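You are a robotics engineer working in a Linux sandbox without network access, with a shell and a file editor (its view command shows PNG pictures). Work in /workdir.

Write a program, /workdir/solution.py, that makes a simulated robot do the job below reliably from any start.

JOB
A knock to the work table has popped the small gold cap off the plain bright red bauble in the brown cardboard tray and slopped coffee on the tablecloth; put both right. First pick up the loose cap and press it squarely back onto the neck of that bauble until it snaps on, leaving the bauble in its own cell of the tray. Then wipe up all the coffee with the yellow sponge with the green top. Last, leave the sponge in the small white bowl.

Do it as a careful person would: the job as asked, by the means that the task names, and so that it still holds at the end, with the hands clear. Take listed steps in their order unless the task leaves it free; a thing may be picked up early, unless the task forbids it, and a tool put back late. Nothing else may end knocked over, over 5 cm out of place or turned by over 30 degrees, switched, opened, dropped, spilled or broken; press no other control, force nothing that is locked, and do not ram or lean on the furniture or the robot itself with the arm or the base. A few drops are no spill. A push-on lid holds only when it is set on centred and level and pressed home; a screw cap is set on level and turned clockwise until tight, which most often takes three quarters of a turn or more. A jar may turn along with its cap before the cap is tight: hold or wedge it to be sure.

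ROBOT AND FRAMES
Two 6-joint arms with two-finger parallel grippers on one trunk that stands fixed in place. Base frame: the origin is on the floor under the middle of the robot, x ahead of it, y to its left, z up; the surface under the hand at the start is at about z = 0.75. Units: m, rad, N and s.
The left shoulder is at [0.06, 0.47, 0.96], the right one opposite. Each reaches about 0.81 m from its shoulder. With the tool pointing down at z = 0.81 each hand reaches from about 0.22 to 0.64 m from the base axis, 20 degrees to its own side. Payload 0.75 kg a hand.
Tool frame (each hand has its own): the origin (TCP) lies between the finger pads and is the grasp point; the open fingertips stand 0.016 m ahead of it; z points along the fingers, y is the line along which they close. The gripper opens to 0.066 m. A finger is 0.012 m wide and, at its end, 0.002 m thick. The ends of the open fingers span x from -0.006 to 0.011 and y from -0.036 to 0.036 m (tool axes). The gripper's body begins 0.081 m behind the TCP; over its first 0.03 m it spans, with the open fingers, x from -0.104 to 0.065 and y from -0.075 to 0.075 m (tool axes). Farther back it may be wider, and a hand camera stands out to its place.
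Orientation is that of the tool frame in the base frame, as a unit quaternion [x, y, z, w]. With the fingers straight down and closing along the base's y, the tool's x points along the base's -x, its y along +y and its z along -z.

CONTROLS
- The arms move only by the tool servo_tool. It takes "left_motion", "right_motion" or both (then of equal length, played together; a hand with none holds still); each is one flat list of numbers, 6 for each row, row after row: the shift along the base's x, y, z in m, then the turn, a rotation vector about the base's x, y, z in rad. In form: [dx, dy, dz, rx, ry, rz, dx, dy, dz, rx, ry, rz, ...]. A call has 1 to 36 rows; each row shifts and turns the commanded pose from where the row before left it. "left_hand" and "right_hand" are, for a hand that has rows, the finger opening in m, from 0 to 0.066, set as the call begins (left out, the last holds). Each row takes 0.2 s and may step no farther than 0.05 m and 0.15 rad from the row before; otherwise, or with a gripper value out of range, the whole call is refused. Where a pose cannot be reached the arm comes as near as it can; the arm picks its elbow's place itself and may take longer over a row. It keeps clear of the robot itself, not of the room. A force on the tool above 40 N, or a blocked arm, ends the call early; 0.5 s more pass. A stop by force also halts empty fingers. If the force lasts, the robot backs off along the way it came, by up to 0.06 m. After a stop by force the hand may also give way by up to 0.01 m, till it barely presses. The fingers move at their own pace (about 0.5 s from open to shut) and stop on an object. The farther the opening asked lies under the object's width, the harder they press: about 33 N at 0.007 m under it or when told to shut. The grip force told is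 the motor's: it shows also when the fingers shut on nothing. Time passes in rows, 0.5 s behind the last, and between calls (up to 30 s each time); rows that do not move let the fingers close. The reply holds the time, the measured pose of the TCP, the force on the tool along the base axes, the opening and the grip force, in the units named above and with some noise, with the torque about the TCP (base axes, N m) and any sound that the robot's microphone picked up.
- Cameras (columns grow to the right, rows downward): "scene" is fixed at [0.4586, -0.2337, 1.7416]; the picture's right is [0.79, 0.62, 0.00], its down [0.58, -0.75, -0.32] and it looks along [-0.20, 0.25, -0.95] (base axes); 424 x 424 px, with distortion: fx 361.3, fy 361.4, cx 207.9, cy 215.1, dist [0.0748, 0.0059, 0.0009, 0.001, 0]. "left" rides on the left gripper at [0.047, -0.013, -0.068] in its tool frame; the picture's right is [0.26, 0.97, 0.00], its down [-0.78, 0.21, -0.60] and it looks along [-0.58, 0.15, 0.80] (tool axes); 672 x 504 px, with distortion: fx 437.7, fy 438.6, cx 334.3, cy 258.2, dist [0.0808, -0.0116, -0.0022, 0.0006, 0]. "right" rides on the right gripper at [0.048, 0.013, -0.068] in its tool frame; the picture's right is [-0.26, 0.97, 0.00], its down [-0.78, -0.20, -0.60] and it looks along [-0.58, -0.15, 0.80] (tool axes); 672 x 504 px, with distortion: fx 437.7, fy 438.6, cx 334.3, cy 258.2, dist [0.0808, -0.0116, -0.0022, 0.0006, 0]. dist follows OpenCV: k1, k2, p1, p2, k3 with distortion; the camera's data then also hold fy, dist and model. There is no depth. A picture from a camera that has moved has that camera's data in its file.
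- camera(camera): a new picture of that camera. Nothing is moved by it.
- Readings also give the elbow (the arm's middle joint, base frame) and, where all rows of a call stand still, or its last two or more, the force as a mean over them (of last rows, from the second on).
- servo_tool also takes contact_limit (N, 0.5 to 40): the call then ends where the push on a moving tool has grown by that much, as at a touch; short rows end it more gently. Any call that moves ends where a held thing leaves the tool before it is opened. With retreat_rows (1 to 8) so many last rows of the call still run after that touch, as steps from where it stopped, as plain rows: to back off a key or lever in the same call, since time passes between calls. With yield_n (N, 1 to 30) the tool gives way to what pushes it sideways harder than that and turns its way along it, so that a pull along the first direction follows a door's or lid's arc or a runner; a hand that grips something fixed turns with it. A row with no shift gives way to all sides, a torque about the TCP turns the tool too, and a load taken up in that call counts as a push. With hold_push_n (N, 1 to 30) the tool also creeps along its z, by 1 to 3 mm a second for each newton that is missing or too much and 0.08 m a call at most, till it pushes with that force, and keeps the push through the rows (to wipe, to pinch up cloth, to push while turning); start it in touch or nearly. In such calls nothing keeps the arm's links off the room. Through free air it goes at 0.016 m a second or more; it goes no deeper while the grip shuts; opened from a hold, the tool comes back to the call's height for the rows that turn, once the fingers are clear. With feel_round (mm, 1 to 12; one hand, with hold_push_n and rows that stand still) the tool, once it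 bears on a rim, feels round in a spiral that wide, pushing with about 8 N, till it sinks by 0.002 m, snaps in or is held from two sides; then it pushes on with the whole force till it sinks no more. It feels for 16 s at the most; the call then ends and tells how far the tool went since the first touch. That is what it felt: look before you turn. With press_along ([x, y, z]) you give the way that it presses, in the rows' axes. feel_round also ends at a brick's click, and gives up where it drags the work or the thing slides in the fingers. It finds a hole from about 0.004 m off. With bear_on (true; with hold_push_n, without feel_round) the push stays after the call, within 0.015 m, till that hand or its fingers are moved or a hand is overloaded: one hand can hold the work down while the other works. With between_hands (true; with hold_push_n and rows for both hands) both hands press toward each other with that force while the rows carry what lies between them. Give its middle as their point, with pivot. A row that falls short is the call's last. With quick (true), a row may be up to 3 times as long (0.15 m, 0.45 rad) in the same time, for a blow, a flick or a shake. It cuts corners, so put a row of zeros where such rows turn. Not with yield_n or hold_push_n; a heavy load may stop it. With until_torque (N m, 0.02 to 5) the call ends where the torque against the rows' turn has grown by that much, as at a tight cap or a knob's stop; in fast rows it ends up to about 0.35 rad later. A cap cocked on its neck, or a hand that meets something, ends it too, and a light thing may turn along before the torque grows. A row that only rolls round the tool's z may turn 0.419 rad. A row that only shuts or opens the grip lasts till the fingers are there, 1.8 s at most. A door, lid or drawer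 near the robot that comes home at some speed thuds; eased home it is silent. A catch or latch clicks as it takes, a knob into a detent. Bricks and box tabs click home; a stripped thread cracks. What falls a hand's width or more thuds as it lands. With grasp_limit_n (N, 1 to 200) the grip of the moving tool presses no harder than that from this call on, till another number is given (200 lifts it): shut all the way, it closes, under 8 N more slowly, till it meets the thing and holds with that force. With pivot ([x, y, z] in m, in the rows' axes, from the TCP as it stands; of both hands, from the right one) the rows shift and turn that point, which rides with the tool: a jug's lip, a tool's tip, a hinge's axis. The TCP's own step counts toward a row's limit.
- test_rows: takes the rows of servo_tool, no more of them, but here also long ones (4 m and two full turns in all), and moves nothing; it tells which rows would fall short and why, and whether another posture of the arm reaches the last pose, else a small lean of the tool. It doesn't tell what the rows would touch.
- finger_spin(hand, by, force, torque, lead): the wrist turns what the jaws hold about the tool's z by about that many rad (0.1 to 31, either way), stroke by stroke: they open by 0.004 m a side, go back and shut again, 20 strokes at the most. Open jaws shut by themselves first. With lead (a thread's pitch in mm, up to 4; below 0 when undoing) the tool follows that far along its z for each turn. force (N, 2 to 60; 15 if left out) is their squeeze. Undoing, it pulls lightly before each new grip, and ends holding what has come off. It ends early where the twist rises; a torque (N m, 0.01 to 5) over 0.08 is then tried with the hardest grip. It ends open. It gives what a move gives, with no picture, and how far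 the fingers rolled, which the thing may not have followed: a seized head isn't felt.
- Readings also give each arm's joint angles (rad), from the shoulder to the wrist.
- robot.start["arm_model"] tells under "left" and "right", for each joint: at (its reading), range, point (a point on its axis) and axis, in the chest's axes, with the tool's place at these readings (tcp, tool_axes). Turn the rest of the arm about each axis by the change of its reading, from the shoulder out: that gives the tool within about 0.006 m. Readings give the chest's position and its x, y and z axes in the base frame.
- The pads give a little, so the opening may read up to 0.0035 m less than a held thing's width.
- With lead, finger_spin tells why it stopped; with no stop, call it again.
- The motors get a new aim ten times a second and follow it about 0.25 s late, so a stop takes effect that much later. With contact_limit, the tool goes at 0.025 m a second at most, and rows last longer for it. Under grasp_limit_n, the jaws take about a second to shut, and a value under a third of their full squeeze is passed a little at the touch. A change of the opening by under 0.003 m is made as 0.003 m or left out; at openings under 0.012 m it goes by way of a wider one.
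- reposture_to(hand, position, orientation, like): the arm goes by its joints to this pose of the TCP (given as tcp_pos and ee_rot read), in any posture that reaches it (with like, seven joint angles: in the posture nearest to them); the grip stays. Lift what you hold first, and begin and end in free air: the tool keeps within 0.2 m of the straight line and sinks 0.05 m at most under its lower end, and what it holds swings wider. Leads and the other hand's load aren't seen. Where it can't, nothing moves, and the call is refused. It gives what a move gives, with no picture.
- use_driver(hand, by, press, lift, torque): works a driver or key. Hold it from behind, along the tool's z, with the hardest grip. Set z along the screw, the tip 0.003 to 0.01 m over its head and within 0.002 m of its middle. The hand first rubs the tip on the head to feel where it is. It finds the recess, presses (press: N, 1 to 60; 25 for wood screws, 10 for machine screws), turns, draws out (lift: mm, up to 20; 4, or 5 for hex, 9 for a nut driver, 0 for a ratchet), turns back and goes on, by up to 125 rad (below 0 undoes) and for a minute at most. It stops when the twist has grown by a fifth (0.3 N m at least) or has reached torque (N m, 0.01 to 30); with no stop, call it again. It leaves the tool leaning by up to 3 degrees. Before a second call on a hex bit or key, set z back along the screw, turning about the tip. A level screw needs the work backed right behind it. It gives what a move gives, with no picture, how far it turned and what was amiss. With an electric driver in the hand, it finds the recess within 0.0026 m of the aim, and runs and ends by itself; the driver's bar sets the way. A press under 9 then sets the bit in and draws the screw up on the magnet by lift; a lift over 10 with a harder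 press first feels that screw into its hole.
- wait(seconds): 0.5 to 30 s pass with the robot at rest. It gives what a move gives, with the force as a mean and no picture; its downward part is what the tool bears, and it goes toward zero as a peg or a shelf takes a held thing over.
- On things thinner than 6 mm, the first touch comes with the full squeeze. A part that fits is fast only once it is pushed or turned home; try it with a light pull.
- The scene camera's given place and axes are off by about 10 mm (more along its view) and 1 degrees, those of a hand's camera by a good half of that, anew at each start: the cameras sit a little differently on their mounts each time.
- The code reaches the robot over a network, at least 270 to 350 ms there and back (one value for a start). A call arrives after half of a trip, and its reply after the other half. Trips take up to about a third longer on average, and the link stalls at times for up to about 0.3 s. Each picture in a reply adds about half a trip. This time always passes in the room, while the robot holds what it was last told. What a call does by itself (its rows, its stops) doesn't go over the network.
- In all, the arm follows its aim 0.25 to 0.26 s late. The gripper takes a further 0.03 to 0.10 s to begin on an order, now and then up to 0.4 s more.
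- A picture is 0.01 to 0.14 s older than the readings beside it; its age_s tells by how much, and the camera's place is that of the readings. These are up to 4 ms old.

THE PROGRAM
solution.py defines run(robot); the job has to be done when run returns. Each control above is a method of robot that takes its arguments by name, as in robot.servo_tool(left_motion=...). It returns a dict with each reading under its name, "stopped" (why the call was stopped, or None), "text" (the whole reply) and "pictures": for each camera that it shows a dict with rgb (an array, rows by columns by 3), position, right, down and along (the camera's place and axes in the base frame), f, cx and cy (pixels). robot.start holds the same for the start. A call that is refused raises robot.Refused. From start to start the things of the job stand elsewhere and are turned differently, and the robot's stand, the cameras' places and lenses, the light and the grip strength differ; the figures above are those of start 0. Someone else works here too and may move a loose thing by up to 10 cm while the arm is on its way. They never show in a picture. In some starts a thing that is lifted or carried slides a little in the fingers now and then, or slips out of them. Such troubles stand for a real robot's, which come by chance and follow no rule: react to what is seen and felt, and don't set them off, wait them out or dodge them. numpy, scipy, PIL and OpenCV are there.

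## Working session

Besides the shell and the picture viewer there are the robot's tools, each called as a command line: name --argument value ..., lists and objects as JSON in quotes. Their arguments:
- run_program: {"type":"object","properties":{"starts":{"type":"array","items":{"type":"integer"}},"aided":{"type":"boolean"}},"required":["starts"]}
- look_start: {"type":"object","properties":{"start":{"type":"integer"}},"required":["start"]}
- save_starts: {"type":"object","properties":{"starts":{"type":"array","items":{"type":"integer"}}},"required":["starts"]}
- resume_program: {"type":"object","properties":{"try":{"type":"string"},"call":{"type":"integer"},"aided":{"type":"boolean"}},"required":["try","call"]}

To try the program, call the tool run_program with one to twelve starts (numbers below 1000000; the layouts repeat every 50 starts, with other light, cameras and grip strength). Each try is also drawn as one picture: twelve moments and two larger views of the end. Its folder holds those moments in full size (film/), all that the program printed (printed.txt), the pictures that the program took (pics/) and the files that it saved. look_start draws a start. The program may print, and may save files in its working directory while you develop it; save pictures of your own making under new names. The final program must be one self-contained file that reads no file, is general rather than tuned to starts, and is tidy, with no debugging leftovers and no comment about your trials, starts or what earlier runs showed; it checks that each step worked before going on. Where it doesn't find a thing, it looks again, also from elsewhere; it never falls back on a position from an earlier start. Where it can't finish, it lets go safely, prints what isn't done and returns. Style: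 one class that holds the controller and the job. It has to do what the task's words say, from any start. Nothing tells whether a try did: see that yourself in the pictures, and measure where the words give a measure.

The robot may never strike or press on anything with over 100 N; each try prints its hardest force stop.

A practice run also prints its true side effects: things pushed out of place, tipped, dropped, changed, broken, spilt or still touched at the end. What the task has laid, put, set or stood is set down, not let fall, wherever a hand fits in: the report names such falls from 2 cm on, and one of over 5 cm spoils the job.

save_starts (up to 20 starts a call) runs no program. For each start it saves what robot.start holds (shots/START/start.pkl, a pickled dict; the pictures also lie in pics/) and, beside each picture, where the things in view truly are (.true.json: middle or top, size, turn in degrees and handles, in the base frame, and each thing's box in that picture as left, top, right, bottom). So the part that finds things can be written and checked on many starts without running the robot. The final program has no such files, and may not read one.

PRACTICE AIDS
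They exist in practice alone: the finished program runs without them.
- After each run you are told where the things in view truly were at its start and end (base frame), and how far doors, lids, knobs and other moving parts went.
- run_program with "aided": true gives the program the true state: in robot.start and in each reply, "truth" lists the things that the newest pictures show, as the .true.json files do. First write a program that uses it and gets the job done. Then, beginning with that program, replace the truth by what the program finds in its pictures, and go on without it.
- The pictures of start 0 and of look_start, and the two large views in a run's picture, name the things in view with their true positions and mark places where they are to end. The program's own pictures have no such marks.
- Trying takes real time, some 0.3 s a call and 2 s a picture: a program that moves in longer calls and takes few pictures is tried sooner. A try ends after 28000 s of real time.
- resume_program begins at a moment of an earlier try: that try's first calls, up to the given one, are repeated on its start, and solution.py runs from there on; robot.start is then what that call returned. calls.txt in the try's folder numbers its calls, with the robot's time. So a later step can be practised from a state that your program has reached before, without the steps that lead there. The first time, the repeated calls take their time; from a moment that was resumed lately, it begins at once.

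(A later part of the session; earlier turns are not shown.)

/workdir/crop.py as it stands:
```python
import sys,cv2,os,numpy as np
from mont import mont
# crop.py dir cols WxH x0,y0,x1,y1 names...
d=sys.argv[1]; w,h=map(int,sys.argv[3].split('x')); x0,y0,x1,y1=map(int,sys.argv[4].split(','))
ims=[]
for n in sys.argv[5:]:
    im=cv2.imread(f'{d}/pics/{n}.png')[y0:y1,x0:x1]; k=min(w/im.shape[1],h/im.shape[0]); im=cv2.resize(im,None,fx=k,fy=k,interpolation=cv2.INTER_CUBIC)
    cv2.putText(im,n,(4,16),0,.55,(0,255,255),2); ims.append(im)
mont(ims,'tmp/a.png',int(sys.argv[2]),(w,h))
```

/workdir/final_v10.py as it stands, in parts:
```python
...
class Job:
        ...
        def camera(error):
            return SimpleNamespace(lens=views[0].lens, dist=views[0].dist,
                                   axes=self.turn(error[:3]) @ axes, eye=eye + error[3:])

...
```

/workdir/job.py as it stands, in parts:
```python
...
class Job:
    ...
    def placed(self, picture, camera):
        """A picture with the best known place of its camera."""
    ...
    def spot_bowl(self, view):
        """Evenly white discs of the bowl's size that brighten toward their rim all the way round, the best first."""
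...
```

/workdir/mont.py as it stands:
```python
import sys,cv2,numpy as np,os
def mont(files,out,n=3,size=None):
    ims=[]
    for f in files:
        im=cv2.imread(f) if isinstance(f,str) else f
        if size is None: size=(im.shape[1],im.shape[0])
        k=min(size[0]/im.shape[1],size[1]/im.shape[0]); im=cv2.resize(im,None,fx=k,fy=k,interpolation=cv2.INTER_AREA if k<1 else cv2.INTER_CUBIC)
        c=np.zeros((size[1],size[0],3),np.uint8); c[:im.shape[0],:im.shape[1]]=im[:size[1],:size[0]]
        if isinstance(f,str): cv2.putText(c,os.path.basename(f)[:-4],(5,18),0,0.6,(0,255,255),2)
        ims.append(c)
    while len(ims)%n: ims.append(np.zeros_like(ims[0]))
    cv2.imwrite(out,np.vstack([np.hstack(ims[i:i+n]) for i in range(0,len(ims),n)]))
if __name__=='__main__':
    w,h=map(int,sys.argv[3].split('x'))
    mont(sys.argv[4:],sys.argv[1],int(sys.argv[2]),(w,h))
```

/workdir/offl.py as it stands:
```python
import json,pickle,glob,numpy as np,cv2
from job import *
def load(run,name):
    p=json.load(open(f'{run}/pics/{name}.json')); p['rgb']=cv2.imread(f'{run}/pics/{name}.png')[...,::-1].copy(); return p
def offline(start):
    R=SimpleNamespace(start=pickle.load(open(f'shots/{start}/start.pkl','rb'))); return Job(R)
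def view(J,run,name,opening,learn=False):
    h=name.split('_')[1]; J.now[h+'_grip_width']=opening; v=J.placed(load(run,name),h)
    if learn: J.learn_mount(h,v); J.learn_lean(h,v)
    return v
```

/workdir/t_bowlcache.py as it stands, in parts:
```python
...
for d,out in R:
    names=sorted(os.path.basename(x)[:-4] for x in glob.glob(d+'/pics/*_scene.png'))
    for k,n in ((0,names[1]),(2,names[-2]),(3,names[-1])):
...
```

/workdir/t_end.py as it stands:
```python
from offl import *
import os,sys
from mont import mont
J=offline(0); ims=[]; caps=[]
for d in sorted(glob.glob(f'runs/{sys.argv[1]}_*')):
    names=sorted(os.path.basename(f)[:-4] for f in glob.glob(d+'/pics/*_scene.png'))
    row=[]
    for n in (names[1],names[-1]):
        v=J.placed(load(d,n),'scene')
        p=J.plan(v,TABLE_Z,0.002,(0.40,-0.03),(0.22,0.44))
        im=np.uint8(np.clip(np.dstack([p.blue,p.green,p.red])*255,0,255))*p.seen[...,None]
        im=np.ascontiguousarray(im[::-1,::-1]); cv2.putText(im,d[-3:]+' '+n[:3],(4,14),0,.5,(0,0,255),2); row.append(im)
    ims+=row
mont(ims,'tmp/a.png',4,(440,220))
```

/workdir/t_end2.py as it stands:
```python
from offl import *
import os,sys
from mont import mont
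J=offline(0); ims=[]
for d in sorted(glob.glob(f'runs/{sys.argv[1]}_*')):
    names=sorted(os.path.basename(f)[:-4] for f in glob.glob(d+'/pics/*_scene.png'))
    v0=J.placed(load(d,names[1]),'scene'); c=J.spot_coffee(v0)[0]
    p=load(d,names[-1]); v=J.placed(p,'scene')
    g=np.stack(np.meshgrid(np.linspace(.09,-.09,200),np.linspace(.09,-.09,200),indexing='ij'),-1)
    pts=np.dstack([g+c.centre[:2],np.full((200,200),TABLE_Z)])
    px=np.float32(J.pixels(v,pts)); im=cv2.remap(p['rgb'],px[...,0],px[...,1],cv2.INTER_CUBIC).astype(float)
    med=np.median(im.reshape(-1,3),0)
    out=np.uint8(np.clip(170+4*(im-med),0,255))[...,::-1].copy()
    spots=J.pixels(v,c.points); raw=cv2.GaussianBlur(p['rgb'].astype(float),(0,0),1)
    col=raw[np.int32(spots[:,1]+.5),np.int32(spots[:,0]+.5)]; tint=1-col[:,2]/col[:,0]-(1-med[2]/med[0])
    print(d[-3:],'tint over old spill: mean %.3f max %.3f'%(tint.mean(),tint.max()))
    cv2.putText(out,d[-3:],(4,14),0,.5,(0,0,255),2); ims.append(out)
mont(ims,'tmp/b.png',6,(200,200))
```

```bash
cd /workdir; python t_end.py 123 && cp tmp/a.png tmp/end123.png && python t_end2.py 123 && python - <<'E'
import glob,cv2,os
from mont import mont
ims=[]
for d in sorted(glob.glob('runs/123_*')):
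    f=sorted(glob.glob(d+'/pics/*_left.png'))[-1]
    im=cv2.resize(cv2.imread(f)[0:330,100:540],(336,252)); cv2.putText(im,d[-3:]+' '+os.path.basename(f)[:3],(4,16),0,.55,(0,255,255),2); ims.append(im)
    print(d[-3:],'left pictures',len(glob.glob(d+'/pics/*_left.png')),'right',len(glob.glob(d+'/pics/*_right.png')))
mont(ims,'tmp/cap123.png',4,(336,252))
E
```

```text
442 tint over old spill: mean 0.003 max 0.012
443 tint over old spill: mean -0.001 max 0.005
444 tint over old spill: mean 0.002 max 0.009
445 tint over old spill: mean -0.003 max 0.007
446 tint over old spill: mean -0.004 max 0.003
447 tint over old spill: mean -0.001 max 0.009
448 tint over old spill: mean -0.000 max 0.006
449 tint over old spill: mean -0.002 max 0.005
450 tint over old spill: mean -0.000 max 0.011
451 tint over old spill: mean -0.006 max 0.006
452 tint over old spill: mean -0.004 max 0.004
453 tint over old spill: mean -0.001 max 0.006
442 left pictures 16 right 25
443 left pictures 18 right 26
444 left pictures 16 right 25
445 left pictures 14 right 29
446 left pictures 14 right 26
447 left pictures 14 right 18
448 left pictures 14 right 18
449 left pictures 14 right 26
450 left pictures 14 right 22
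451 left pictures 16 right 22
452 left pictures 14 right 22
453 left pictures 18 right 18
```

View /workdir/tmp/end123.png

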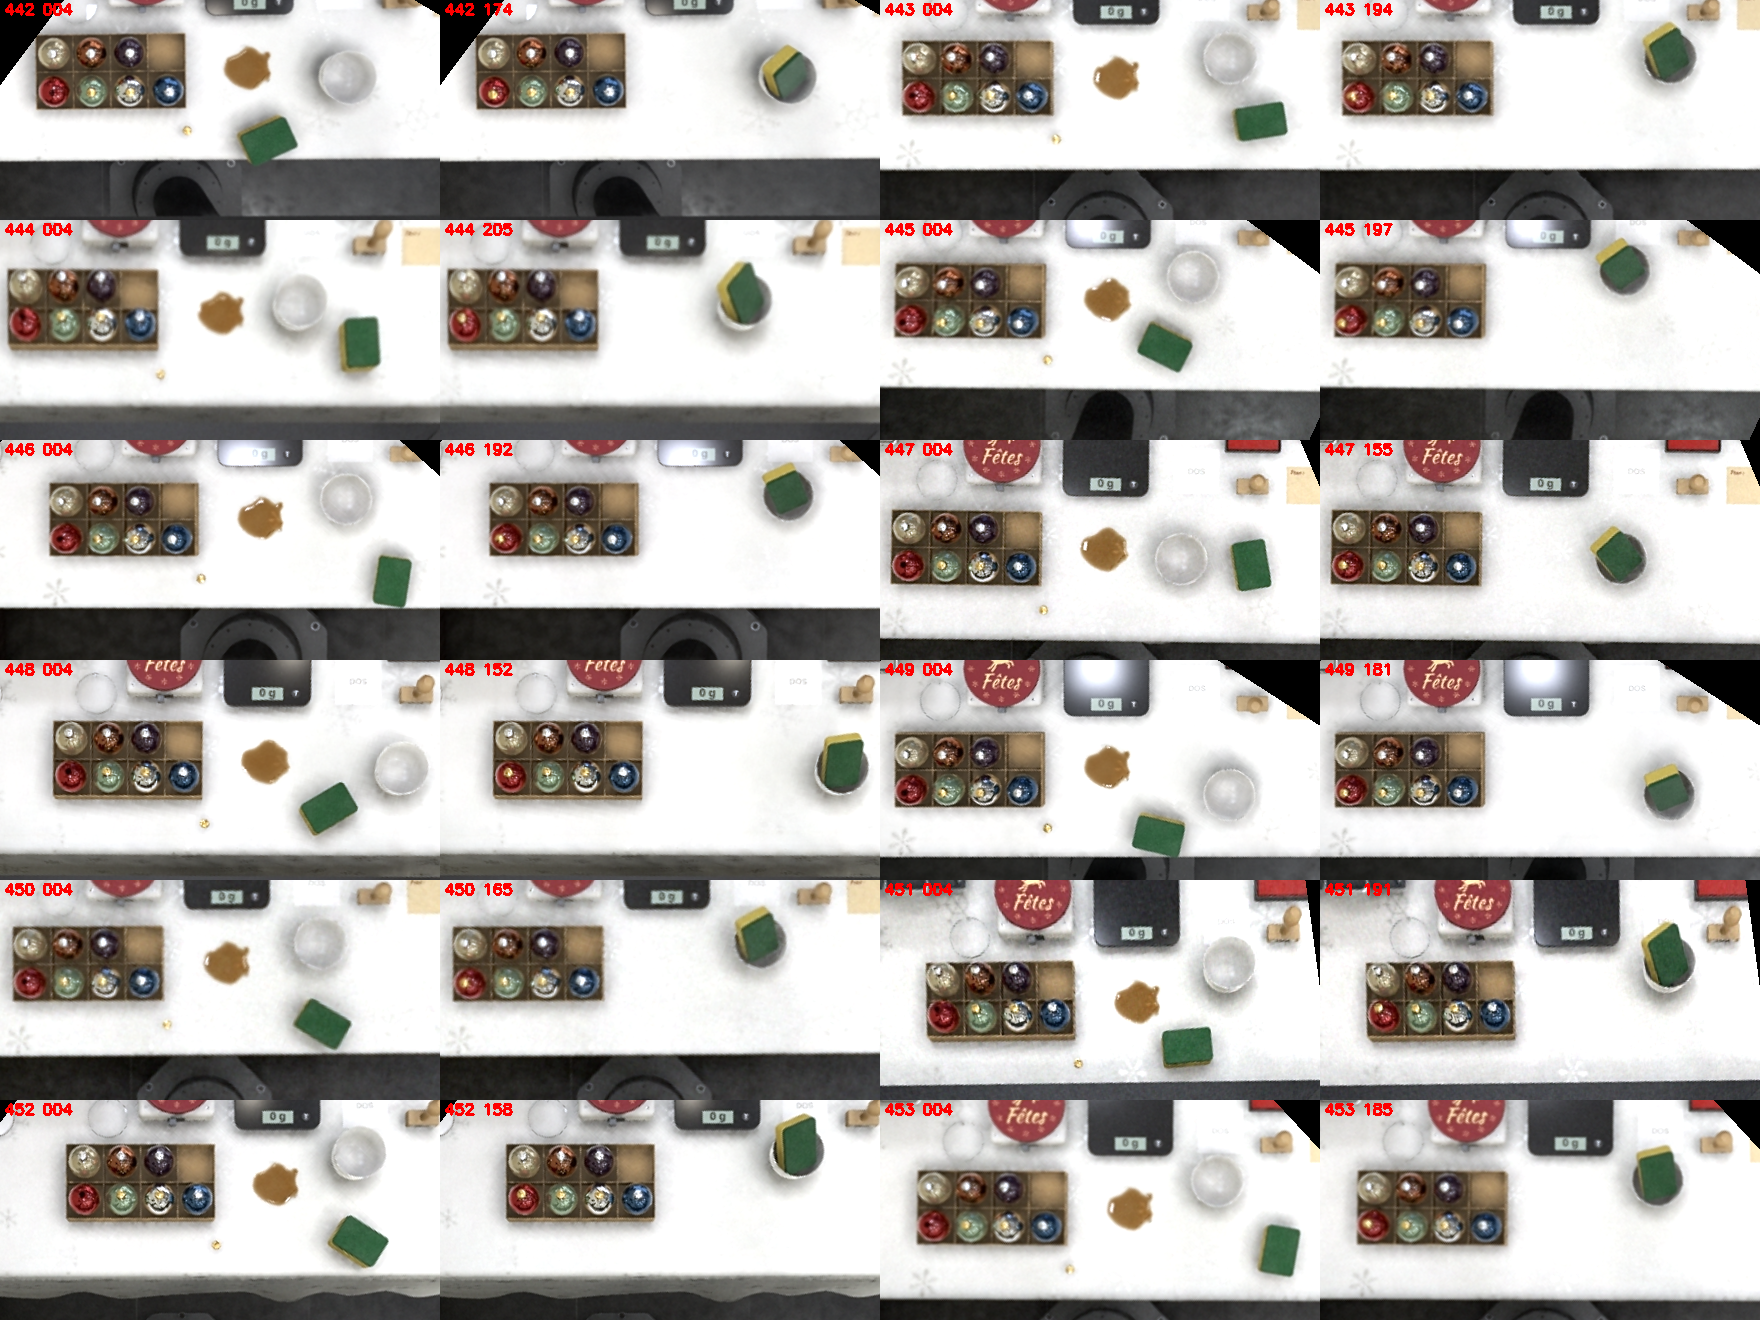

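View /workdir/tmp/b.png

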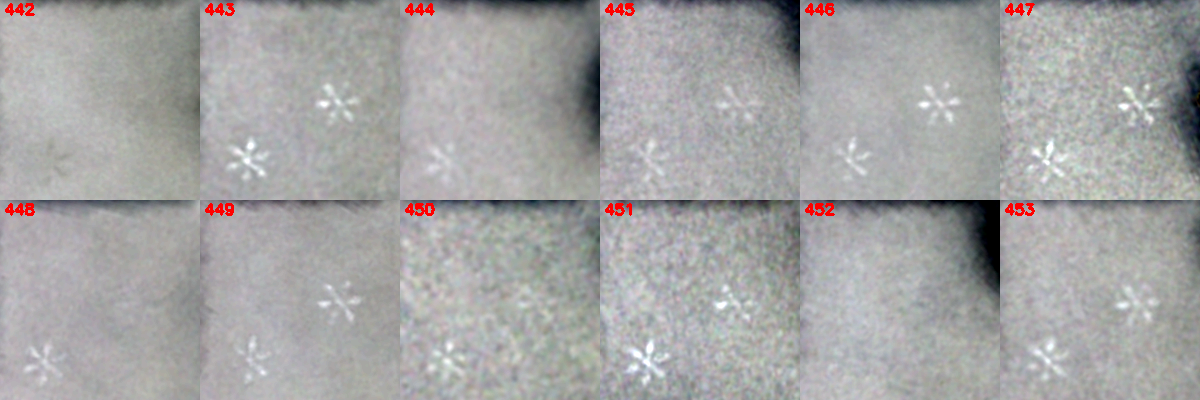

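View /workdir/tmp/cap123.png

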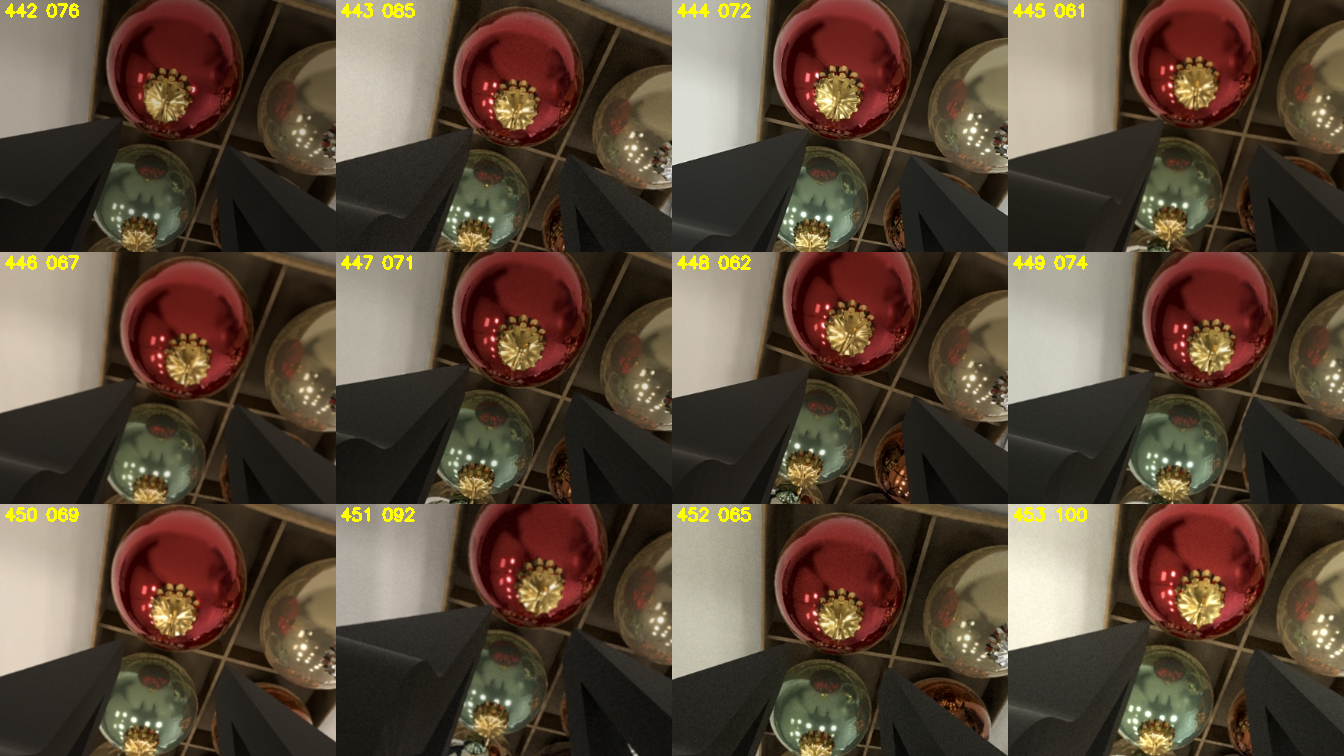

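```bash
cd /workdir && python - <<'E'
from offl import *
import os
from mont import mont
J=offline(0); ims=[]
for s in (444,445,446,452):
    d=f'runs/123_start{s}'; out=[]
    for f in sorted(glob.glob(d+'/pics/*_scene.png')):
        n=os.path.basename(f)[:-4]
        b=J.spot_bowl(J.placed(load(d,n),'scene'))
        out.append(n[:3]+':'+(str(np.round(b[0].centre[:2]*1e3).astype(int)) if b else '-'))
    print(s,' '.join(out))
for s in (442,443,444,445,446,449):
    d=f'runs/123_start{s}'
    for f in sorted(glob.glob(d+'/pics/*_right.png'))[1:]:
        im=cv2.resize(cv2.imread(f),(140,105),interpolation=cv2.INTER_AREA); cv2.putText(im,f'{s} '+os.path.basename(f)[:3],(2,11),0,.38,(0,0,255),1); ims.append(im)
    while len(ims)%14: ims.append(np.zeros((105,140,3),np.uint8))
mont(ims,'tmp/a.png',14,(140,105))
E
```

```text
444 000:- 004:[ 435 -178] 011:[ 435 -178] 076:[ 435 -178] 081:[ 435 -178] 083:[ 435 -178] 114:[436 -92] 115:[436 -92] 141:[ 436 -188] 142:[ 436 -188] 144:[ 436 -188] 179:[ 435 -189] 181:[ 435 -188] 205:-
445 000:[ 509 -215] 004:[ 508 -214] 009:[ 509 -214] 066:[ 508 -214] 072:[ 508 -214] 074:[ 508 -214] 090:[ 508 -214] 091:[ 508 -214] 093:[ 508 -214] 125:[ 509 -213] 127:[ 509 -213] 153:- 175:[ 521 -198] 197:-
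446 000:[ 501 -283] 004:[ 501 -282] 010:[ 501 -282] 071:[ 501 -282] 076:[ 501 -282] 078:[ 501 -282] 106:[ 479 -209] 107:[ 479 -209] 133:[ 507 -287] 134:[ 507 -287] 136:[ 507 -287] 169:[ 508 -287] 171:[ 508 -287] 192:-
452 000:- 004:[ 498 -293] 010:[ 498 -294] 069:[ 498 -293] 074:[ 498 -294] 076:[ 498 -294] 088:[ 498 -293] 089:[ 498 -294] 091:[ 498 -294] 133:[ 498 -293] 135:[ 498 -293] 158:-
```

View /workdir/tmp/a.png

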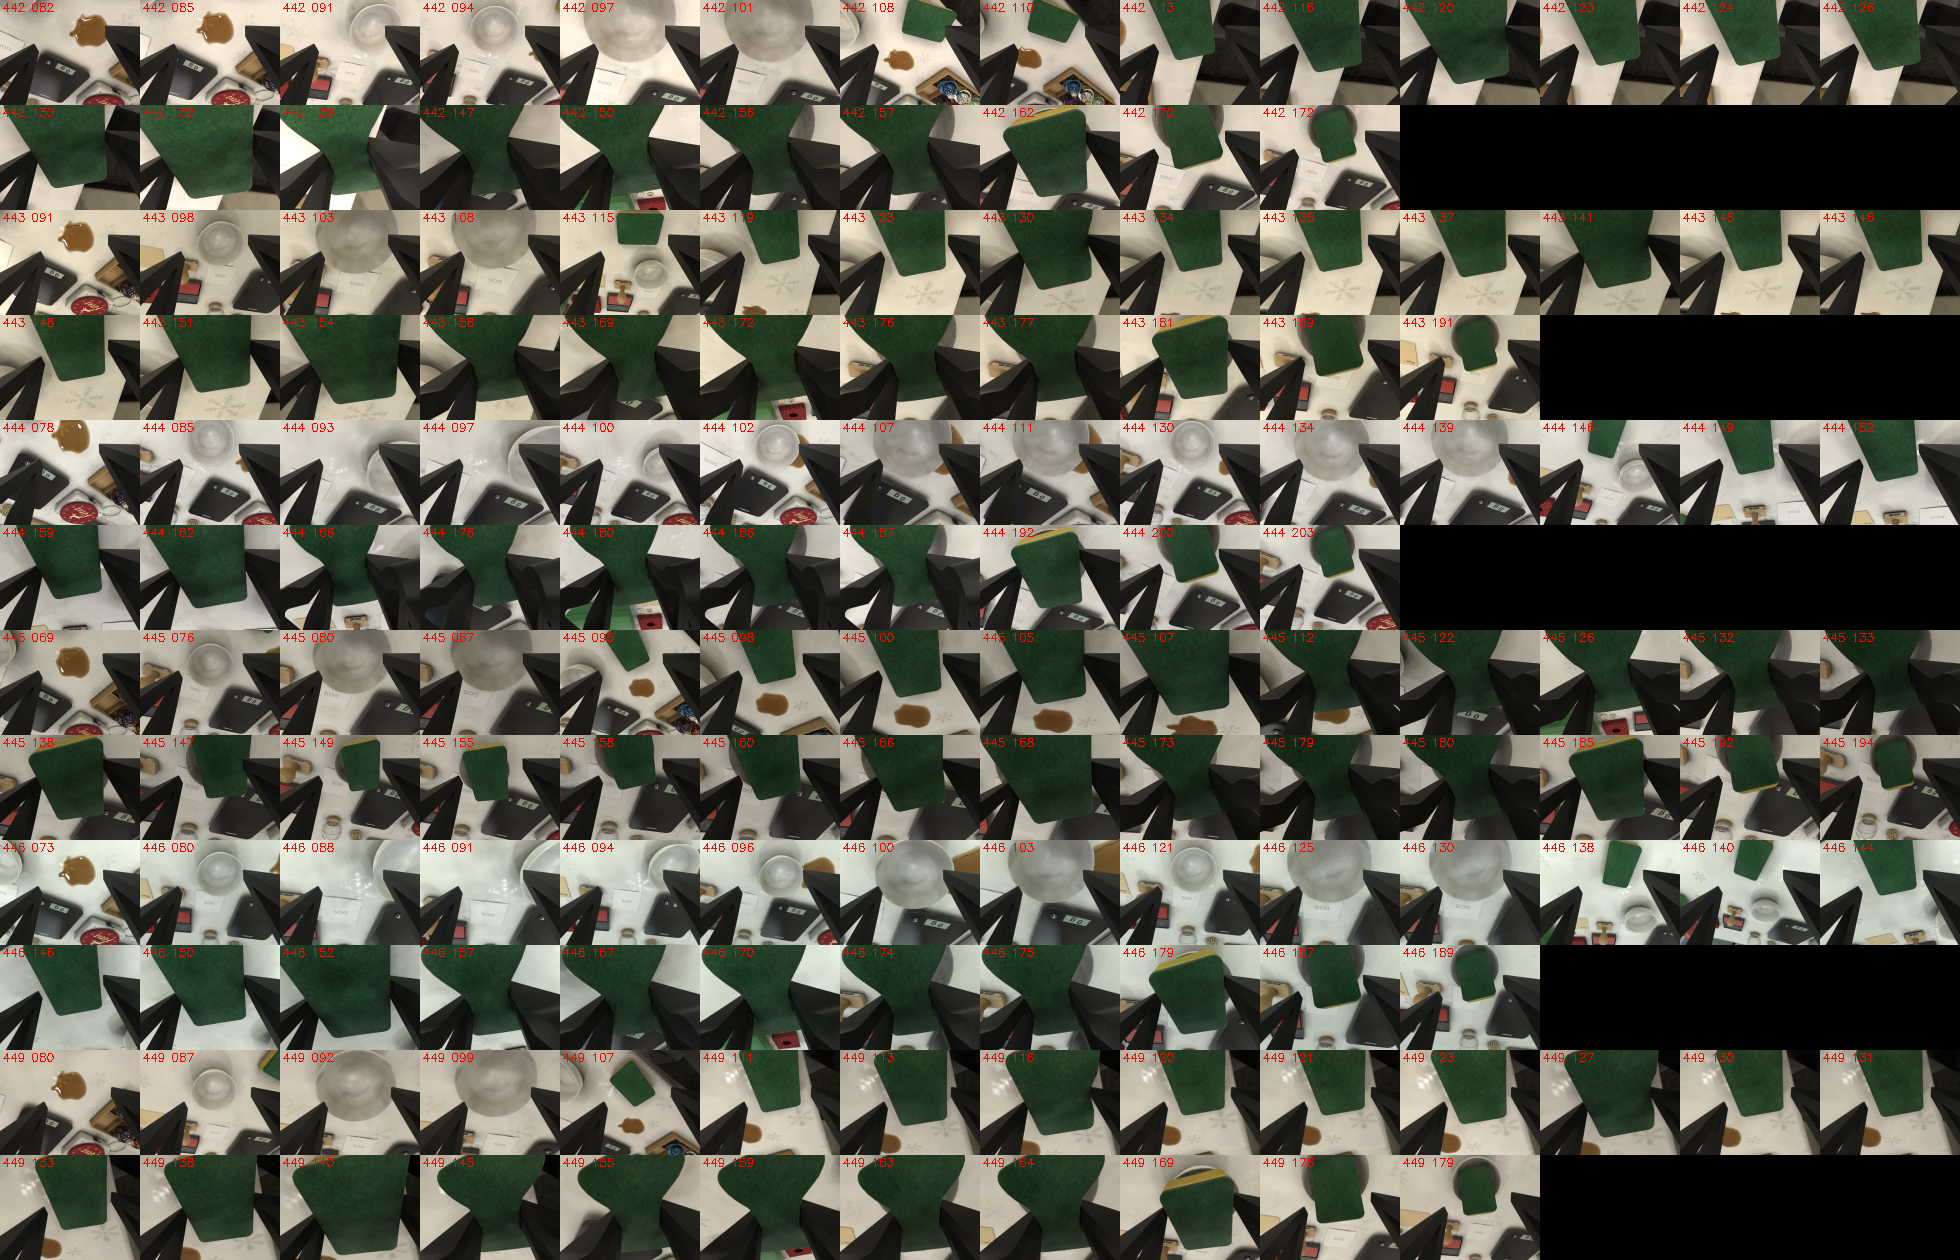

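```bash
cd /workdir; python crop.py runs/123_start445 3 560x420 0,0,672,504 087_right 133_right 138_right 147_right 149_right 185_right; cat callof.py; sed -n 108,135p runs/123_start445/calls.txt | tr '\n' ';'; echo; cat t439.py | head -30
```

```text
import sys,glob,os
d=sys.argv[1]; calls=[l.split() for l in open(d+'/calls.txt') if 'camera' in l]
pics=sorted(os.path.basename(p)[:-4] for p in glob.glob(d+'/pics/*.png') if not os.path.basename(p).startswith('000'))
print(' '.join(f'{p}={c[0]}' for p,c in zip(pics,calls) if int(sys.argv[2])<=int(p[:3])<=int(sys.argv[3])))
108 259.4 s servo_tool;109 262.8 s servo_tool;110 263.1 s camera;111 265.0 s servo_tool;112 267.4 s servo_tool;113 270.0 s servo_tool;114 272.2 s servo_tool;115 274.4 s servo_tool;116 276.1 s servo_tool;117 279.2 s servo_tool;118 279.6 s camera;119 282.5 s servo_tool;120 282.9 s camera;121 284.9 s servo_tool;122 289.9 s servo_tool;123 290.3 s camera;124 296.2 s servo_tool;125 296.6 s camera;126 299.4 s servo_tool;127 301.5 s servo_tool;128 301.9 s camera;129 304.4 s servo_tool;130 304.8 s camera;131 307.2 s servo_tool;132 309.3 s servo_tool;133 311.4 s servo_tool;134 314.4 s servo_tool;135 314.7 s camera;
from offl import *
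J=offline(0); d='runs/121_start439'
for n in '004 449 478 480 521 538'.split():
    v=J.placed(load(d,n+'_scene'),'scene'); print(n,[(np.round(b.centre[:2],3).tolist(),round(b.score,2)) for b in J.spot_bowl(v)])
for n in '447 487 491 499 501 510 518 542 546 553'.split():
    p=load(d,n+'_right'); print(n,np.round(p['position'],4),np.round(p['along'],3))
```

View /workdir/tmp/a.png

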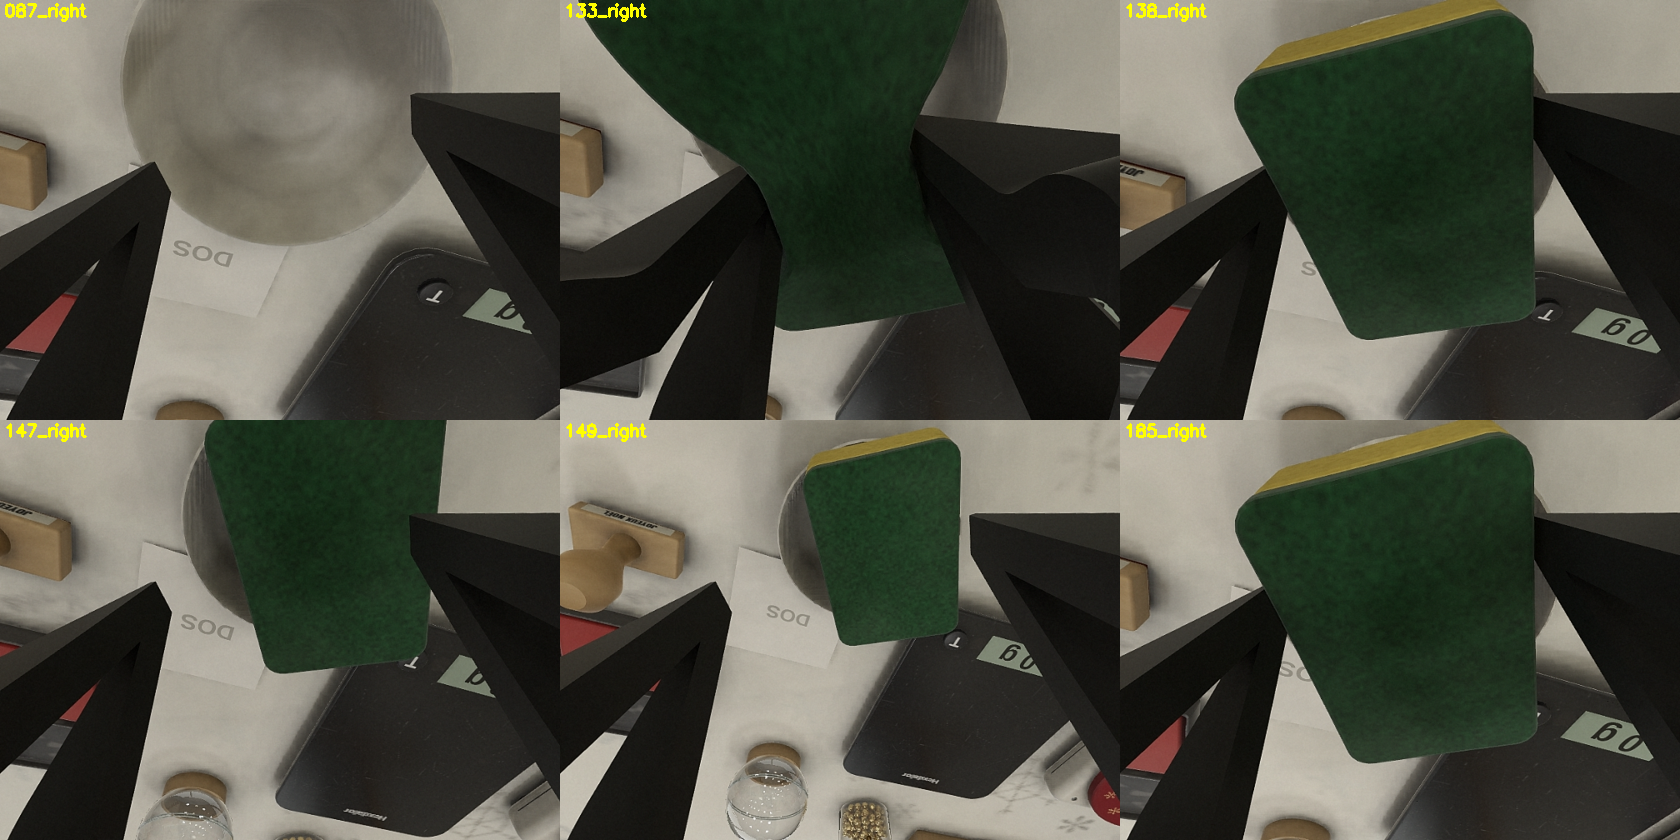

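```bash
cd /workdir && for s in 430 432 434 436 438 439 440; do echo "== $s"; awk '/> put_sponge/{f=1} f{print} /> tuck_in/{if(f) exit}' runs/122_start$s/log.txt | grep -v -E '!!|look|clings|leave_sp|tuck' | cut -c1-150; done
```

```text
== 430
t187 > put_sponge [ 460.2 -276.3  799. ]
t190    . r [ 457.9 -277.   807.5] F [-0.5  0.4 -2.6] w 32.3 g 10 q [26 29 95  0 56  0]  
t192    . r [ 459.  -276.7  807.3] F [ 6.7  2.9 -1.7] w 66.0 g 0 q [26 29 95  0 55  0]  
t195    . r [ 439.5 -286.5  817.8] F [ 2.3  1.4 -3.1] w 66.0 g 0 q [ 26  25 101   0  54   0]  
t195 find_sponge {centre=[ 458.1 -278.7  829.5] way=[907.7 419.7   5. ] up=[  -4.9   -1.2 1000. ] cost=46.72}
t198    . r [ 439.1 -286.6  818. ] F [1.3 1.4 0.2] w 47.3 g 4 q [ 26  25 101   0  54   0]  
t200    . r [ 439.8 -286.7  826.8] F [-0.7 -0.1 -2.1] w 47.1 g 3 q [ 26  24 101   0  55   0]  
t203    . r [ 459.9 -274.7  822.9] F [-0.8  0.4 -2. ] w 47.1 g 4 q [26 28 94  0 58  0]  
t205    . r [ 464.  -273.3  826.2] F [-0.4  0.5 -2.7] w 47.1 g 4 q [26 28 93  0 58  0]  
t207    . r [ 464.6 -272.9  820. ] F [ 9.5  5.  -1.3] w 47.1 g 4 q [26 29 94  0 57  0]  
t209    . r [ 464.4 -273.1  819.9] F [ 5.1  3.1 -2.6] w 66.0 g 0 q [26 29 94  0 57  0]  
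t212    . r [ 465.8 -272.4  854.7] F [11.5  4.9  0.8] w 66.0 g 0 q [26 26 91  0 62  0]  
== 432
t192 > put_sponge [ 441.7 -260.1  801. ]
t196    . r [ 440.7 -260.5  809.1] F [ 2.3  1.  -1.1] w 29.2 g 11 q [27 29 96  4 57 -4]  
t197    . r [ 440.9 -260.4  809.2] F [-0.9 -0.9 -2.2] w 66.0 g 0 q [27 29 96  4 57 -4]  
t200    . r [ 421.9 -271.4  822.4] F [ 2.7  1.  -0.3] w 66.0 g 0 q [ 27  24 102   5  56  -5]  
t200 find_sponge {centre=[ 441.1 -260.2  830.9] way=[879.2 476.1  16.8] up=[-12.7 -11.9 999.8] cost=59.06}
t203    . r [ 421.4 -271.7  822.5] F [-1.   0.2 -0.6] w 45.6 g 4 q [ 27  24 102   5  56  -5] stopped in row 2 (right hand): the held thing left the to
t205    . r [ 421.2 -272.3  827.3] F [ 5.6  3.3 -0.2] w 45.2 g 3 q [ 27  23 101   4  57  -4]  
t208    . r [ 441.6 -261.2  829.2] F [ 0.2 -0.4 -2.9] w 45.2 g 3 q [27 27 95  4 60 -4]  
t210    . r [ 442.6 -259.1  831.9] F [3.8 2.7 0.2] w 45.2 g 3 q [27 27 94  4 61 -4]  
t212    . r [ 442.4 -259.3  824.2] F [-0.8  1.2 -1.7] w 45.2 g 3 q [27 28 95  4 60 -4]  
t214    . r [ 442.5 -259.4  824.2] F [-1.2  0.7 -2.2] w 66.0 g 0 q [27 28 95  4 60 -4]  
t217    . r [ 443.1 -259.2  856.3] F [-2.2 -1.3 -1.9] w 66.0 g 0 q [27 25 92  4 65 -4]  
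== 434
t176 > put_sponge [ 458.6 -318.2  801. ]
t180    . r [ 458.3 -318.6  811.5] F [-1.9 -0.2 -1.4] w 33.1 g 9 q [19 27 99  6 55 -5]  
t182    . r [ 458.2 -318.8  811.6] F [-5.8 -1.3 -2. ] w 66.1 g 0 q [19 27 99  6 55 -6]  
t185    . r [ 436.5 -326.   821.4] F [-2.9 -1.7 -2.4] w 66.1 g 0 q [ 19  22 105   6  54  -6]  
t185 find_sponge {centre=[ 457.4 -319.7  830.8] way=[948.5 316.7   9.4] up=[  -9.8   -0.3 1000. ] cost=55.05}
t187    . r [ 436.3 -325.6  821.6] F [2.5 0.8 0.3] w 47.3 g 4 q [ 19  22 105   6  54  -6]  
t190    . r [ 434.7 -325.4  828.9] F [ 5.9  1.1 -1.7] w 47.3 g 3 q [ 19  21 104   6  56  -5]  
t192    . r [ 458.  -315.9  828.2] F [1.1 0.1 0.3] w 47.3 g 3 q [19 25 98  6 58 -5]  
t194    . r [ 460.5 -314.9  829.4] F [-1.4  0.  -2.1] w 47.3 g 3 q [19 25 98  6 58 -5]  
t197    . r [ 460.5 -315.1  823.6] F [ 1.1  1.1 -2.3] w 47.3 g 3 q [19 26 98  6 57 -5]  
t198    . r [ 460.6 -315.1  823.7] F [-1.2  0.5 -2.9] w 66.1 g 0 q [19 26 98  6 57 -5]  
t202    . r [ 461.4 -315.4  857.1] F [ 2.2  2.  -2.2] w 66.1 g 0 q [19 23 96  5 62 -4]  
== 436
t185 > put_sponge [ 392.6 -265.3  799. ]
t188    . r [ 392.1 -266.7  809.3] F [-0.1 -0.5 -2.3] w 31.9 g 10 q [ 32  20 110   0  48   0]  
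t190    . r [ 392.9 -266.3  809.6] F [ 7.6  3.9 -0.9] w 66.0 g 0 q [ 32  20 110   0  48   0]  
t193    . r [ 371.7 -278.   820. ] F [-4.1 -1.8 -2.9] w 66.0 g 0 q [ 32  16 116   0  47  -1]  
t193 find_sponge {centre=[ 392.  -265.8  828.9] way=[861.2 508.2   7.5] up=[ -1.8 -11.7 999.9] cost=60.3}
t196    . r [ 372.2 -278.4  820.4] F [ 0.  -0.1 -0.5] w 47.1 g 3 q [ 32  16 115   0  47   0]  
t198    . r [ 372.8 -278.3  828.7] F [ 5.8  3.5 -1.4] w 46.8 g 4 q [ 32  15 115   0  49   0]  
t201    . r [ 392.5 -266.4  828.4] F [-8.1 -5.  -3. ] w 46.8 g 4 q [ 32  18 109   0  51   0]  
t203    . r [ 393.2 -265.1  820.2] F [-6.9 -3.6 -2.9] w 46.8 g 3 q [ 32  19 109   0  50   0]  
t205    . r [ 393.7 -265.5  820.4] F [-0.7 -0.9 -1.8] w 66.0 g 0 q [ 32  19 109   0  50   0]  
t208    . r [ 393.9 -265.1  854.4] F [ 1.8 -0.4 -2.5] w 66.0 g 0 q [ 32  16 107   0  56   0]  
== 438
t192 > put_sponge [ 444.3 -300.5  801. ]
t195    . r [ 443.9 -302.4  810.5] F [-1.4 -1.8 -1.3] w 31.9 g 10 q [ 27  26 101  -8  55   7]  
t197    . r [ 444.3 -302.1  810.5] F [ 0.6  0.6 -1. ] w 66.0 g 0 q [ 27  26 101  -8  54   7]  
t200    . r [ 422.7 -310.7  821.6] F [-2.5 -1.9 -2.6] w 66.0 g 0 q [ 27  21 106  -8  54   8]  
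t200 find_sponge {centre=[ 441.6 -301.1  829.4] way=[902.4 430.8  -6.3] up=[ 10.1  -6.7 999.9] cost=51.43}
t203    . r [ 423.  -310.5  821.9] F [ 1.9  0.2 -0.1] w 45.6 g 3 q [ 27  21 106  -8  54   8] stopped in row 3 (right hand): the held thing left the to
t206    . r [ 420.7 -310.7  826.5] F [-5.3 -2.5 -3.5] w 45.6 g 3 q [ 27  21 106  -8  55   8]  
t208    . r [ 447.1 -299.6  829.8] F [-1.7 -0.6 -3.2] w 45.6 g 3 q [27 25 99 -8 58  7]  
t210    . r [ 448.4 -300.1  823.4] F [-1.9 -1.1 -1.6] w 45.6 g 3 q [27 25 99 -8 57  7]  
t212    . r [ 448.3 -300.3  823.5] F [ 3.7  2.3 -1.5] w 65.4 g 0 q [27 25 99 -8 57  7]  
t215    . r [ 449.8 -299.4  855.7] F [10.5  6.4 -0.1] w 65.4 g 0 q [27 22 97 -7 62  6]  
== 439
t165 > put_sponge [ 419.6 -337.7  801. ]
t168    . r [ 419.4 -337.5  811.4] F [-2.6 -2.1  0.4] w 28.8 g 12 q [ 21  19 112  -1  47   1]  
t170    . r [ 419.6 -337.4  811.5] F [-2.1 -1.5  0.3] w 65.9 g 0 q [ 21  19 112  -1  47   1]  
t173    . r [ 396.9 -345.6  820.1] F [ 1.1  1.2 -3. ] w 65.9 g 0 q [ 21  14 117  -1  46   1]  
t173 find_sponge {centre=[ 419.1 -338.7  829.5] way=[943.3 332.   -4.9] up=[  7.6  -7.  999.9] cost=60.45}
t175    . r [ 396.8 -346.1  820.2] F [-1.1  0.7 -2.5] w 45.4 g 3 q [ 21  14 117  -1  46   1] stopped in row 2 (right hand): the held thing left the to
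t178    . r [ 395.5 -346.6  825.3] F [ 5.7 -0.1 -1.5] w 45.1 g 4 q [ 21  14 117  -1  48   1]  
t180    . r [ 418.5 -335.7  828.5] F [-2.4 -0.2  1. ] w 45.1 g 4 q [ 21  17 111  -1  50   1]  
t183    . r [ 421.9 -337.2  822.8] F [-0.6 -0.1 -1.1] w 45.1 g 4 q [ 21  18 112  -1  48   1]  
t184    . r [ 421.8 -337.3  822.8] F [ 1.1  0.8 -1.8] w 65.9 g 0 q [ 21  18 112  -1  48   1]  
t188    . r [ 423.5 -337.2  855.6] F [ 7.3  3.8 -2.6] w 65.9 g 0 q [ 21  14 109  -1  54   1]  
== 440
t198 > put_sponge [ 368.4 -177.5  799. ]
t202    . r [ 368.9 -177.9  809.2] F [-2.2 -0.9 -1.2] w 32.2 g 10 q [ 46  26 101  -8  53   7]  
t203    . r [ 369.1 -177.7  809.3] F [-2.6 -3.4 -0.3] w 66.0 g 0 q [ 46  26 101  -8  53   7]  
t206    . r [ 352.4 -193.9  820.2] F [ 0.1 -0.4 -2.5] w 66.0 g 0 q [ 46  21 106  -8  52   7]  
t206 find_sponge {centre=[ 368.3 -176.7  827.9] way=[709.4 704.1  30.1] up=[ -6.4 -36.2 999.3] cost=73.23}
t209    . r [ 352.4 -193.8  820.4] F [3.4 4.1 1.2] w 46.9 g 3 q [ 46  21 106  -8  52   8]  
t211    . r [ 353.  -193.2  827.8] F [ 3.2  2.6 -2.2] w 46.8 g 3 q [ 46  21 105  -8  53   7]  
t214    . r [ 369.6 -177.9  828.8] F [-0.7  0.2 -0.8] w 46.8 g 3 q [ 46  24 100  -8  56   7]  
t216    . r [ 369.5 -178.8  821.7] F [ 0.8  1.6 -0.5] w 46.8 g 3 q [ 46  25 100  -8  55   7]  
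t217    . r [ 369.6 -178.8  821.8] F [ 0.6  1.2 -0.5] w 65.8 g 0 q [ 46  25 100  -8  55   7]  
t220    . r [ 371.3 -177.1  853.4] F [ 5.9  5.8 -1.8] w 65.8 g 0 q [46 22 97 -7 60  6]  
```

```bash
cd /workdir && cat > solution.py <<'E'
import numpy as np
def run(robot):
    s=robot.start
    print('tcp',s['right_tcp_pos'],'rot',s['right_ee_rot'],'w',s['right_grip_width'],'g',s['right_grip_force'],'stopped',s.get('stopped'))
    for c in ('right','scene'):
        r=robot.camera(camera=c)
        print(c,[{k:t[k] for k in t if k in('name','centre','tilt','yaw')} for t in r.get('truth',[]) if t['name']=='sponge' or 'bowl' in t['name']])
E
```

```text
(no output)
```

resume_program --try "123_start445" --call 111 --aided true

```text
start 445: the program ran to its end; ended at 266 s after 2 calls; force stops 0; side effects: sponge is still touched; picture: runs/124_start445/film.png
truly, at the start (base frame, m): plain bauble middle [0.424, 0.328, 0.786], turned -90.0 degrees; sponge middle [0.373, -0.165, 0.766]; weighing bowl middle [0.514, -0.217, 0.774], turned -4.0 degrees; bauble cap middle [0.496, 0.328, 0.823], turned -90.0 degrees; bauble cap middle [0.496, 0.256, 0.823], turned -90.0 degrees; bauble cap middle [0.424, 0.256, 0.823], turned -90.0 degrees; plain bauble middle [0.496, 0.328, 0.786], turned -90.0 degrees; engraver switch middle [0.684, 0.337, 0.95], slid to 0.0 (shut 0.0, open 0.014); plain bauble middle [0.496, 0.256, 0.786], turned -90.0 degrees; bauble cap middle [0.496, 0.184, 0.823], turned -90.0 degrees; plain bauble middle [0.424, 0.256, 0.786], turned -90.0 degrees; bauble cap middle [0.424, 0.184, 0.823], turned -90.0 degrees; bauble cap middle [0.424, 0.112, 0.823], turned -90.0 degrees; plain bauble middle [0.496, 0.184, 0.786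], turned -90.0 degrees; bauble cap middle [0.34, 0.07, 0.759], turned -90.0 degrees; plain bauble middle [0.424, 0.184, 0.786], turned -90.0 degrees
truly, at the end (base frame, m): plain bauble middle [0.423, 0.329, 0.786], turned -90.0 degrees; sponge middle [0.511, -0.218, 0.814]; weighing bowl middle [0.514, -0.217, 0.774], turned -4.0 degrees; transfer sheet middle [0.62, -0.23, 0.751], its own corners [[0.575, -0.185, 0.75], [0.575, -0.275, 0.75], [0.665, -0.275, 0.75], [0.665, -0.185, 0.75]], 100% lying open; rubber stamp middle [0.59, -0.34, 0.789], turned -90.0 degrees; kitchen scale tare button middle [0.589, -0.105, 0.769], slid to -0.0 (shut 0.0, open 0.002); ink pad middle [0.73, -0.34, 0.758], turned -90.0 degrees; kitchen scale middle [0.675, -0.05, 0.759], turned -90.0 degrees; gift card middle [0.595, -0.46, 0.75], turned -90.0 degrees; fillable bauble middle [0.81, -0.2, 0.773], turned -90.0 degrees; wooden ring stand middle [0.81, -0.2, 0.757], turned -90.0 degrees; bauble cap middle [0.423, 0.33, 0.823], turned -89.0 degrees; bauble cap middle [0.424, 0.112, 0.823], turned -90.0 degrees; plain bauble middle [0.424, 0.112, 0.786], turned -90.0 degrees; bauble cap middle [0.496, 0.328, 0.823], turned -90.0 degrees; bauble cap middle [0.424, 0.256, 0.823], turned -90.0 degrees
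truly, parts that move: engraver switch slides from 0 (shut) to 14 (open) mm: 0 at the start, 0 to 0 on the way, 0 at the end; kitchen scale tare button slides from 0 (shut) to 2 (open) mm: -0 at the start, -0 to -0 on the way, -0 at the end; turntable switch slides from 0 (shut) to 14 (open) mm: 0 at the start, 0 to 0 on the way, 0 at the end; heat press switch slides from 0 (shut) to 14 (open) mm: 0 at the start, 0 to 0 on the way, 0 at the end; turntable plate turns from 0 (shut) to 360 (open) degrees: 0 at the start, 0 to 0 on the way, 0 at the end
tcp [0.4944, -0.2252, 0.839] rot [-0.256, 0.967, 0.006, 0.007] w 0.0467 g 2.5 stopped None
right [{'name': 'sponge', 'centre': [0.511, -0.218, 0.814]}, {'name': 'weighing bowl', 'centre': [0.514, -0.217, 0.775], 'yaw': -4.0, 'tilt': 1}]
scene [{'name': 'sponge', 'centre': [0.511, -0.218, 0.814]}, {'name': 'weighing bowl', 'centre': [0.514, -0.217, 0.775], 'yaw': -4.0, 'tilt': 1}]
```

resume_program --try "123_start445" --call 112 --aided true

```text
start 445: the program ran to its end; ended at 269 s after 2 calls; force stops 0; side effects: sponge is still touched; picture: runs/125_start445/film.png
truly, at the start (base frame, m): plain bauble middle [0.424, 0.328, 0.786], turned -90.0 degrees; sponge middle [0.373, -0.165, 0.766]; weighing bowl middle [0.514, -0.217, 0.774], turned -4.0 degrees; bauble cap middle [0.496, 0.328, 0.823], turned -90.0 degrees; bauble cap middle [0.496, 0.256, 0.823], turned -90.0 degrees; bauble cap middle [0.424, 0.256, 0.823], turned -90.0 degrees; plain bauble middle [0.496, 0.328, 0.786], turned -90.0 degrees; engraver switch middle [0.684, 0.337, 0.95], slid to 0.0 (shut 0.0, open 0.014); plain bauble middle [0.496, 0.256, 0.786], turned -90.0 degrees; bauble cap middle [0.496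, 0.184, 0.823], turned -90.0 degrees; plain bauble middle [0.424, 0.256, 0.786], turned -90.0 degrees; bauble cap middle [0.424, 0.184, 0.823], turned -90.0 degrees; bauble cap middle [0.424, 0.112, 0.823], turned -90.0 degrees; plain bauble middle [0.496, 0.184, 0.786], turned -90.0 degrees; bauble cap middle [0.34, 0.07, 0.759], turned -90.0 degrees; plain bauble middle [0.424, 0.184, 0.786], turned -90.0 degrees
truly, at the end (base frame, m): plain bauble middle [0.423, 0.329, 0.786], turned -90.0 degrees; sponge middle [0.508, -0.22, 0.817]; weighing bowl middle [0.514, -0.217, 0.774], turned -4.0 degrees; transfer sheet middle [0.62, -0.23, 0.751], its own corners [[0.575, -0.185, 0.75], [0.575, -0.275, 0.75], [0.665, -0.275, 0.75], [0.665, -0.185, 0.75]], 100% lying open; rubber stamp middle [0.59, -0.34, 0.789], turned -90.0 degrees; kitchen scale tare button middle [0.589, -0.105, 0.769], slid to -0.0 (shut 0.0, open 0.002); ink pad middle [0.73, -0.34, 0.758], turned -90.0 degrees; kitchen scale middle [0.675, -0.05, 0.759], turned -90.0 degrees; gift card middle [0.595, -0.46, 0.75], turned -90.0 degrees; fillable bauble middle [0.81, -0.2, 0.773], turned -90.0 degrees; wooden ring stand middle [0.81, -0.2, 0.757], turned -90.0 degrees; bauble cap middle [0.423, 0.33, 0.823], turned -89.0 degrees; bauble cap middle [0.424, 0.112, 0.823], turned -90.0 degrees; plain bauble middle [0.424, 0.112, 0.786], turned -90.0 degrees; bauble cap middle [0.496, 0.328, 0.823], turned -90.0 degrees; bauble cap middle [0.424, 0.256, 0.823], turned -90.0 degrees
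truly, parts that move: engraver switch slides from 0 (shut) to 14 (open) mm: 0 at the start, 0 to 0 on the way, 0 at the end; kitchen scale tare button slides from 0 (shut) to 2 (open) mm: -0 at the start, -0 to -0 on the way, -0 at the end
tcp [0.4921, -0.2262, 0.8455] rot [-0.255, 0.967, 0.005, 0.002] w 0.0464 g 2.9 stopped None
right [{'name': 'sponge', 'centre': [0.508, -0.22, 0.817]}, {'name': 'weighing bowl', 'centre': [0.514, -0.217, 0.774], 'yaw': -4.0, 'tilt': 0}]
scene [{'name': 'sponge', 'centre': [0.508, -0.22, 0.817]}, {'name': 'weighing bowl', 'centre': [0.514, -0.217, 0.774], 'yaw': -4.0, 'tilt': 0}]
```

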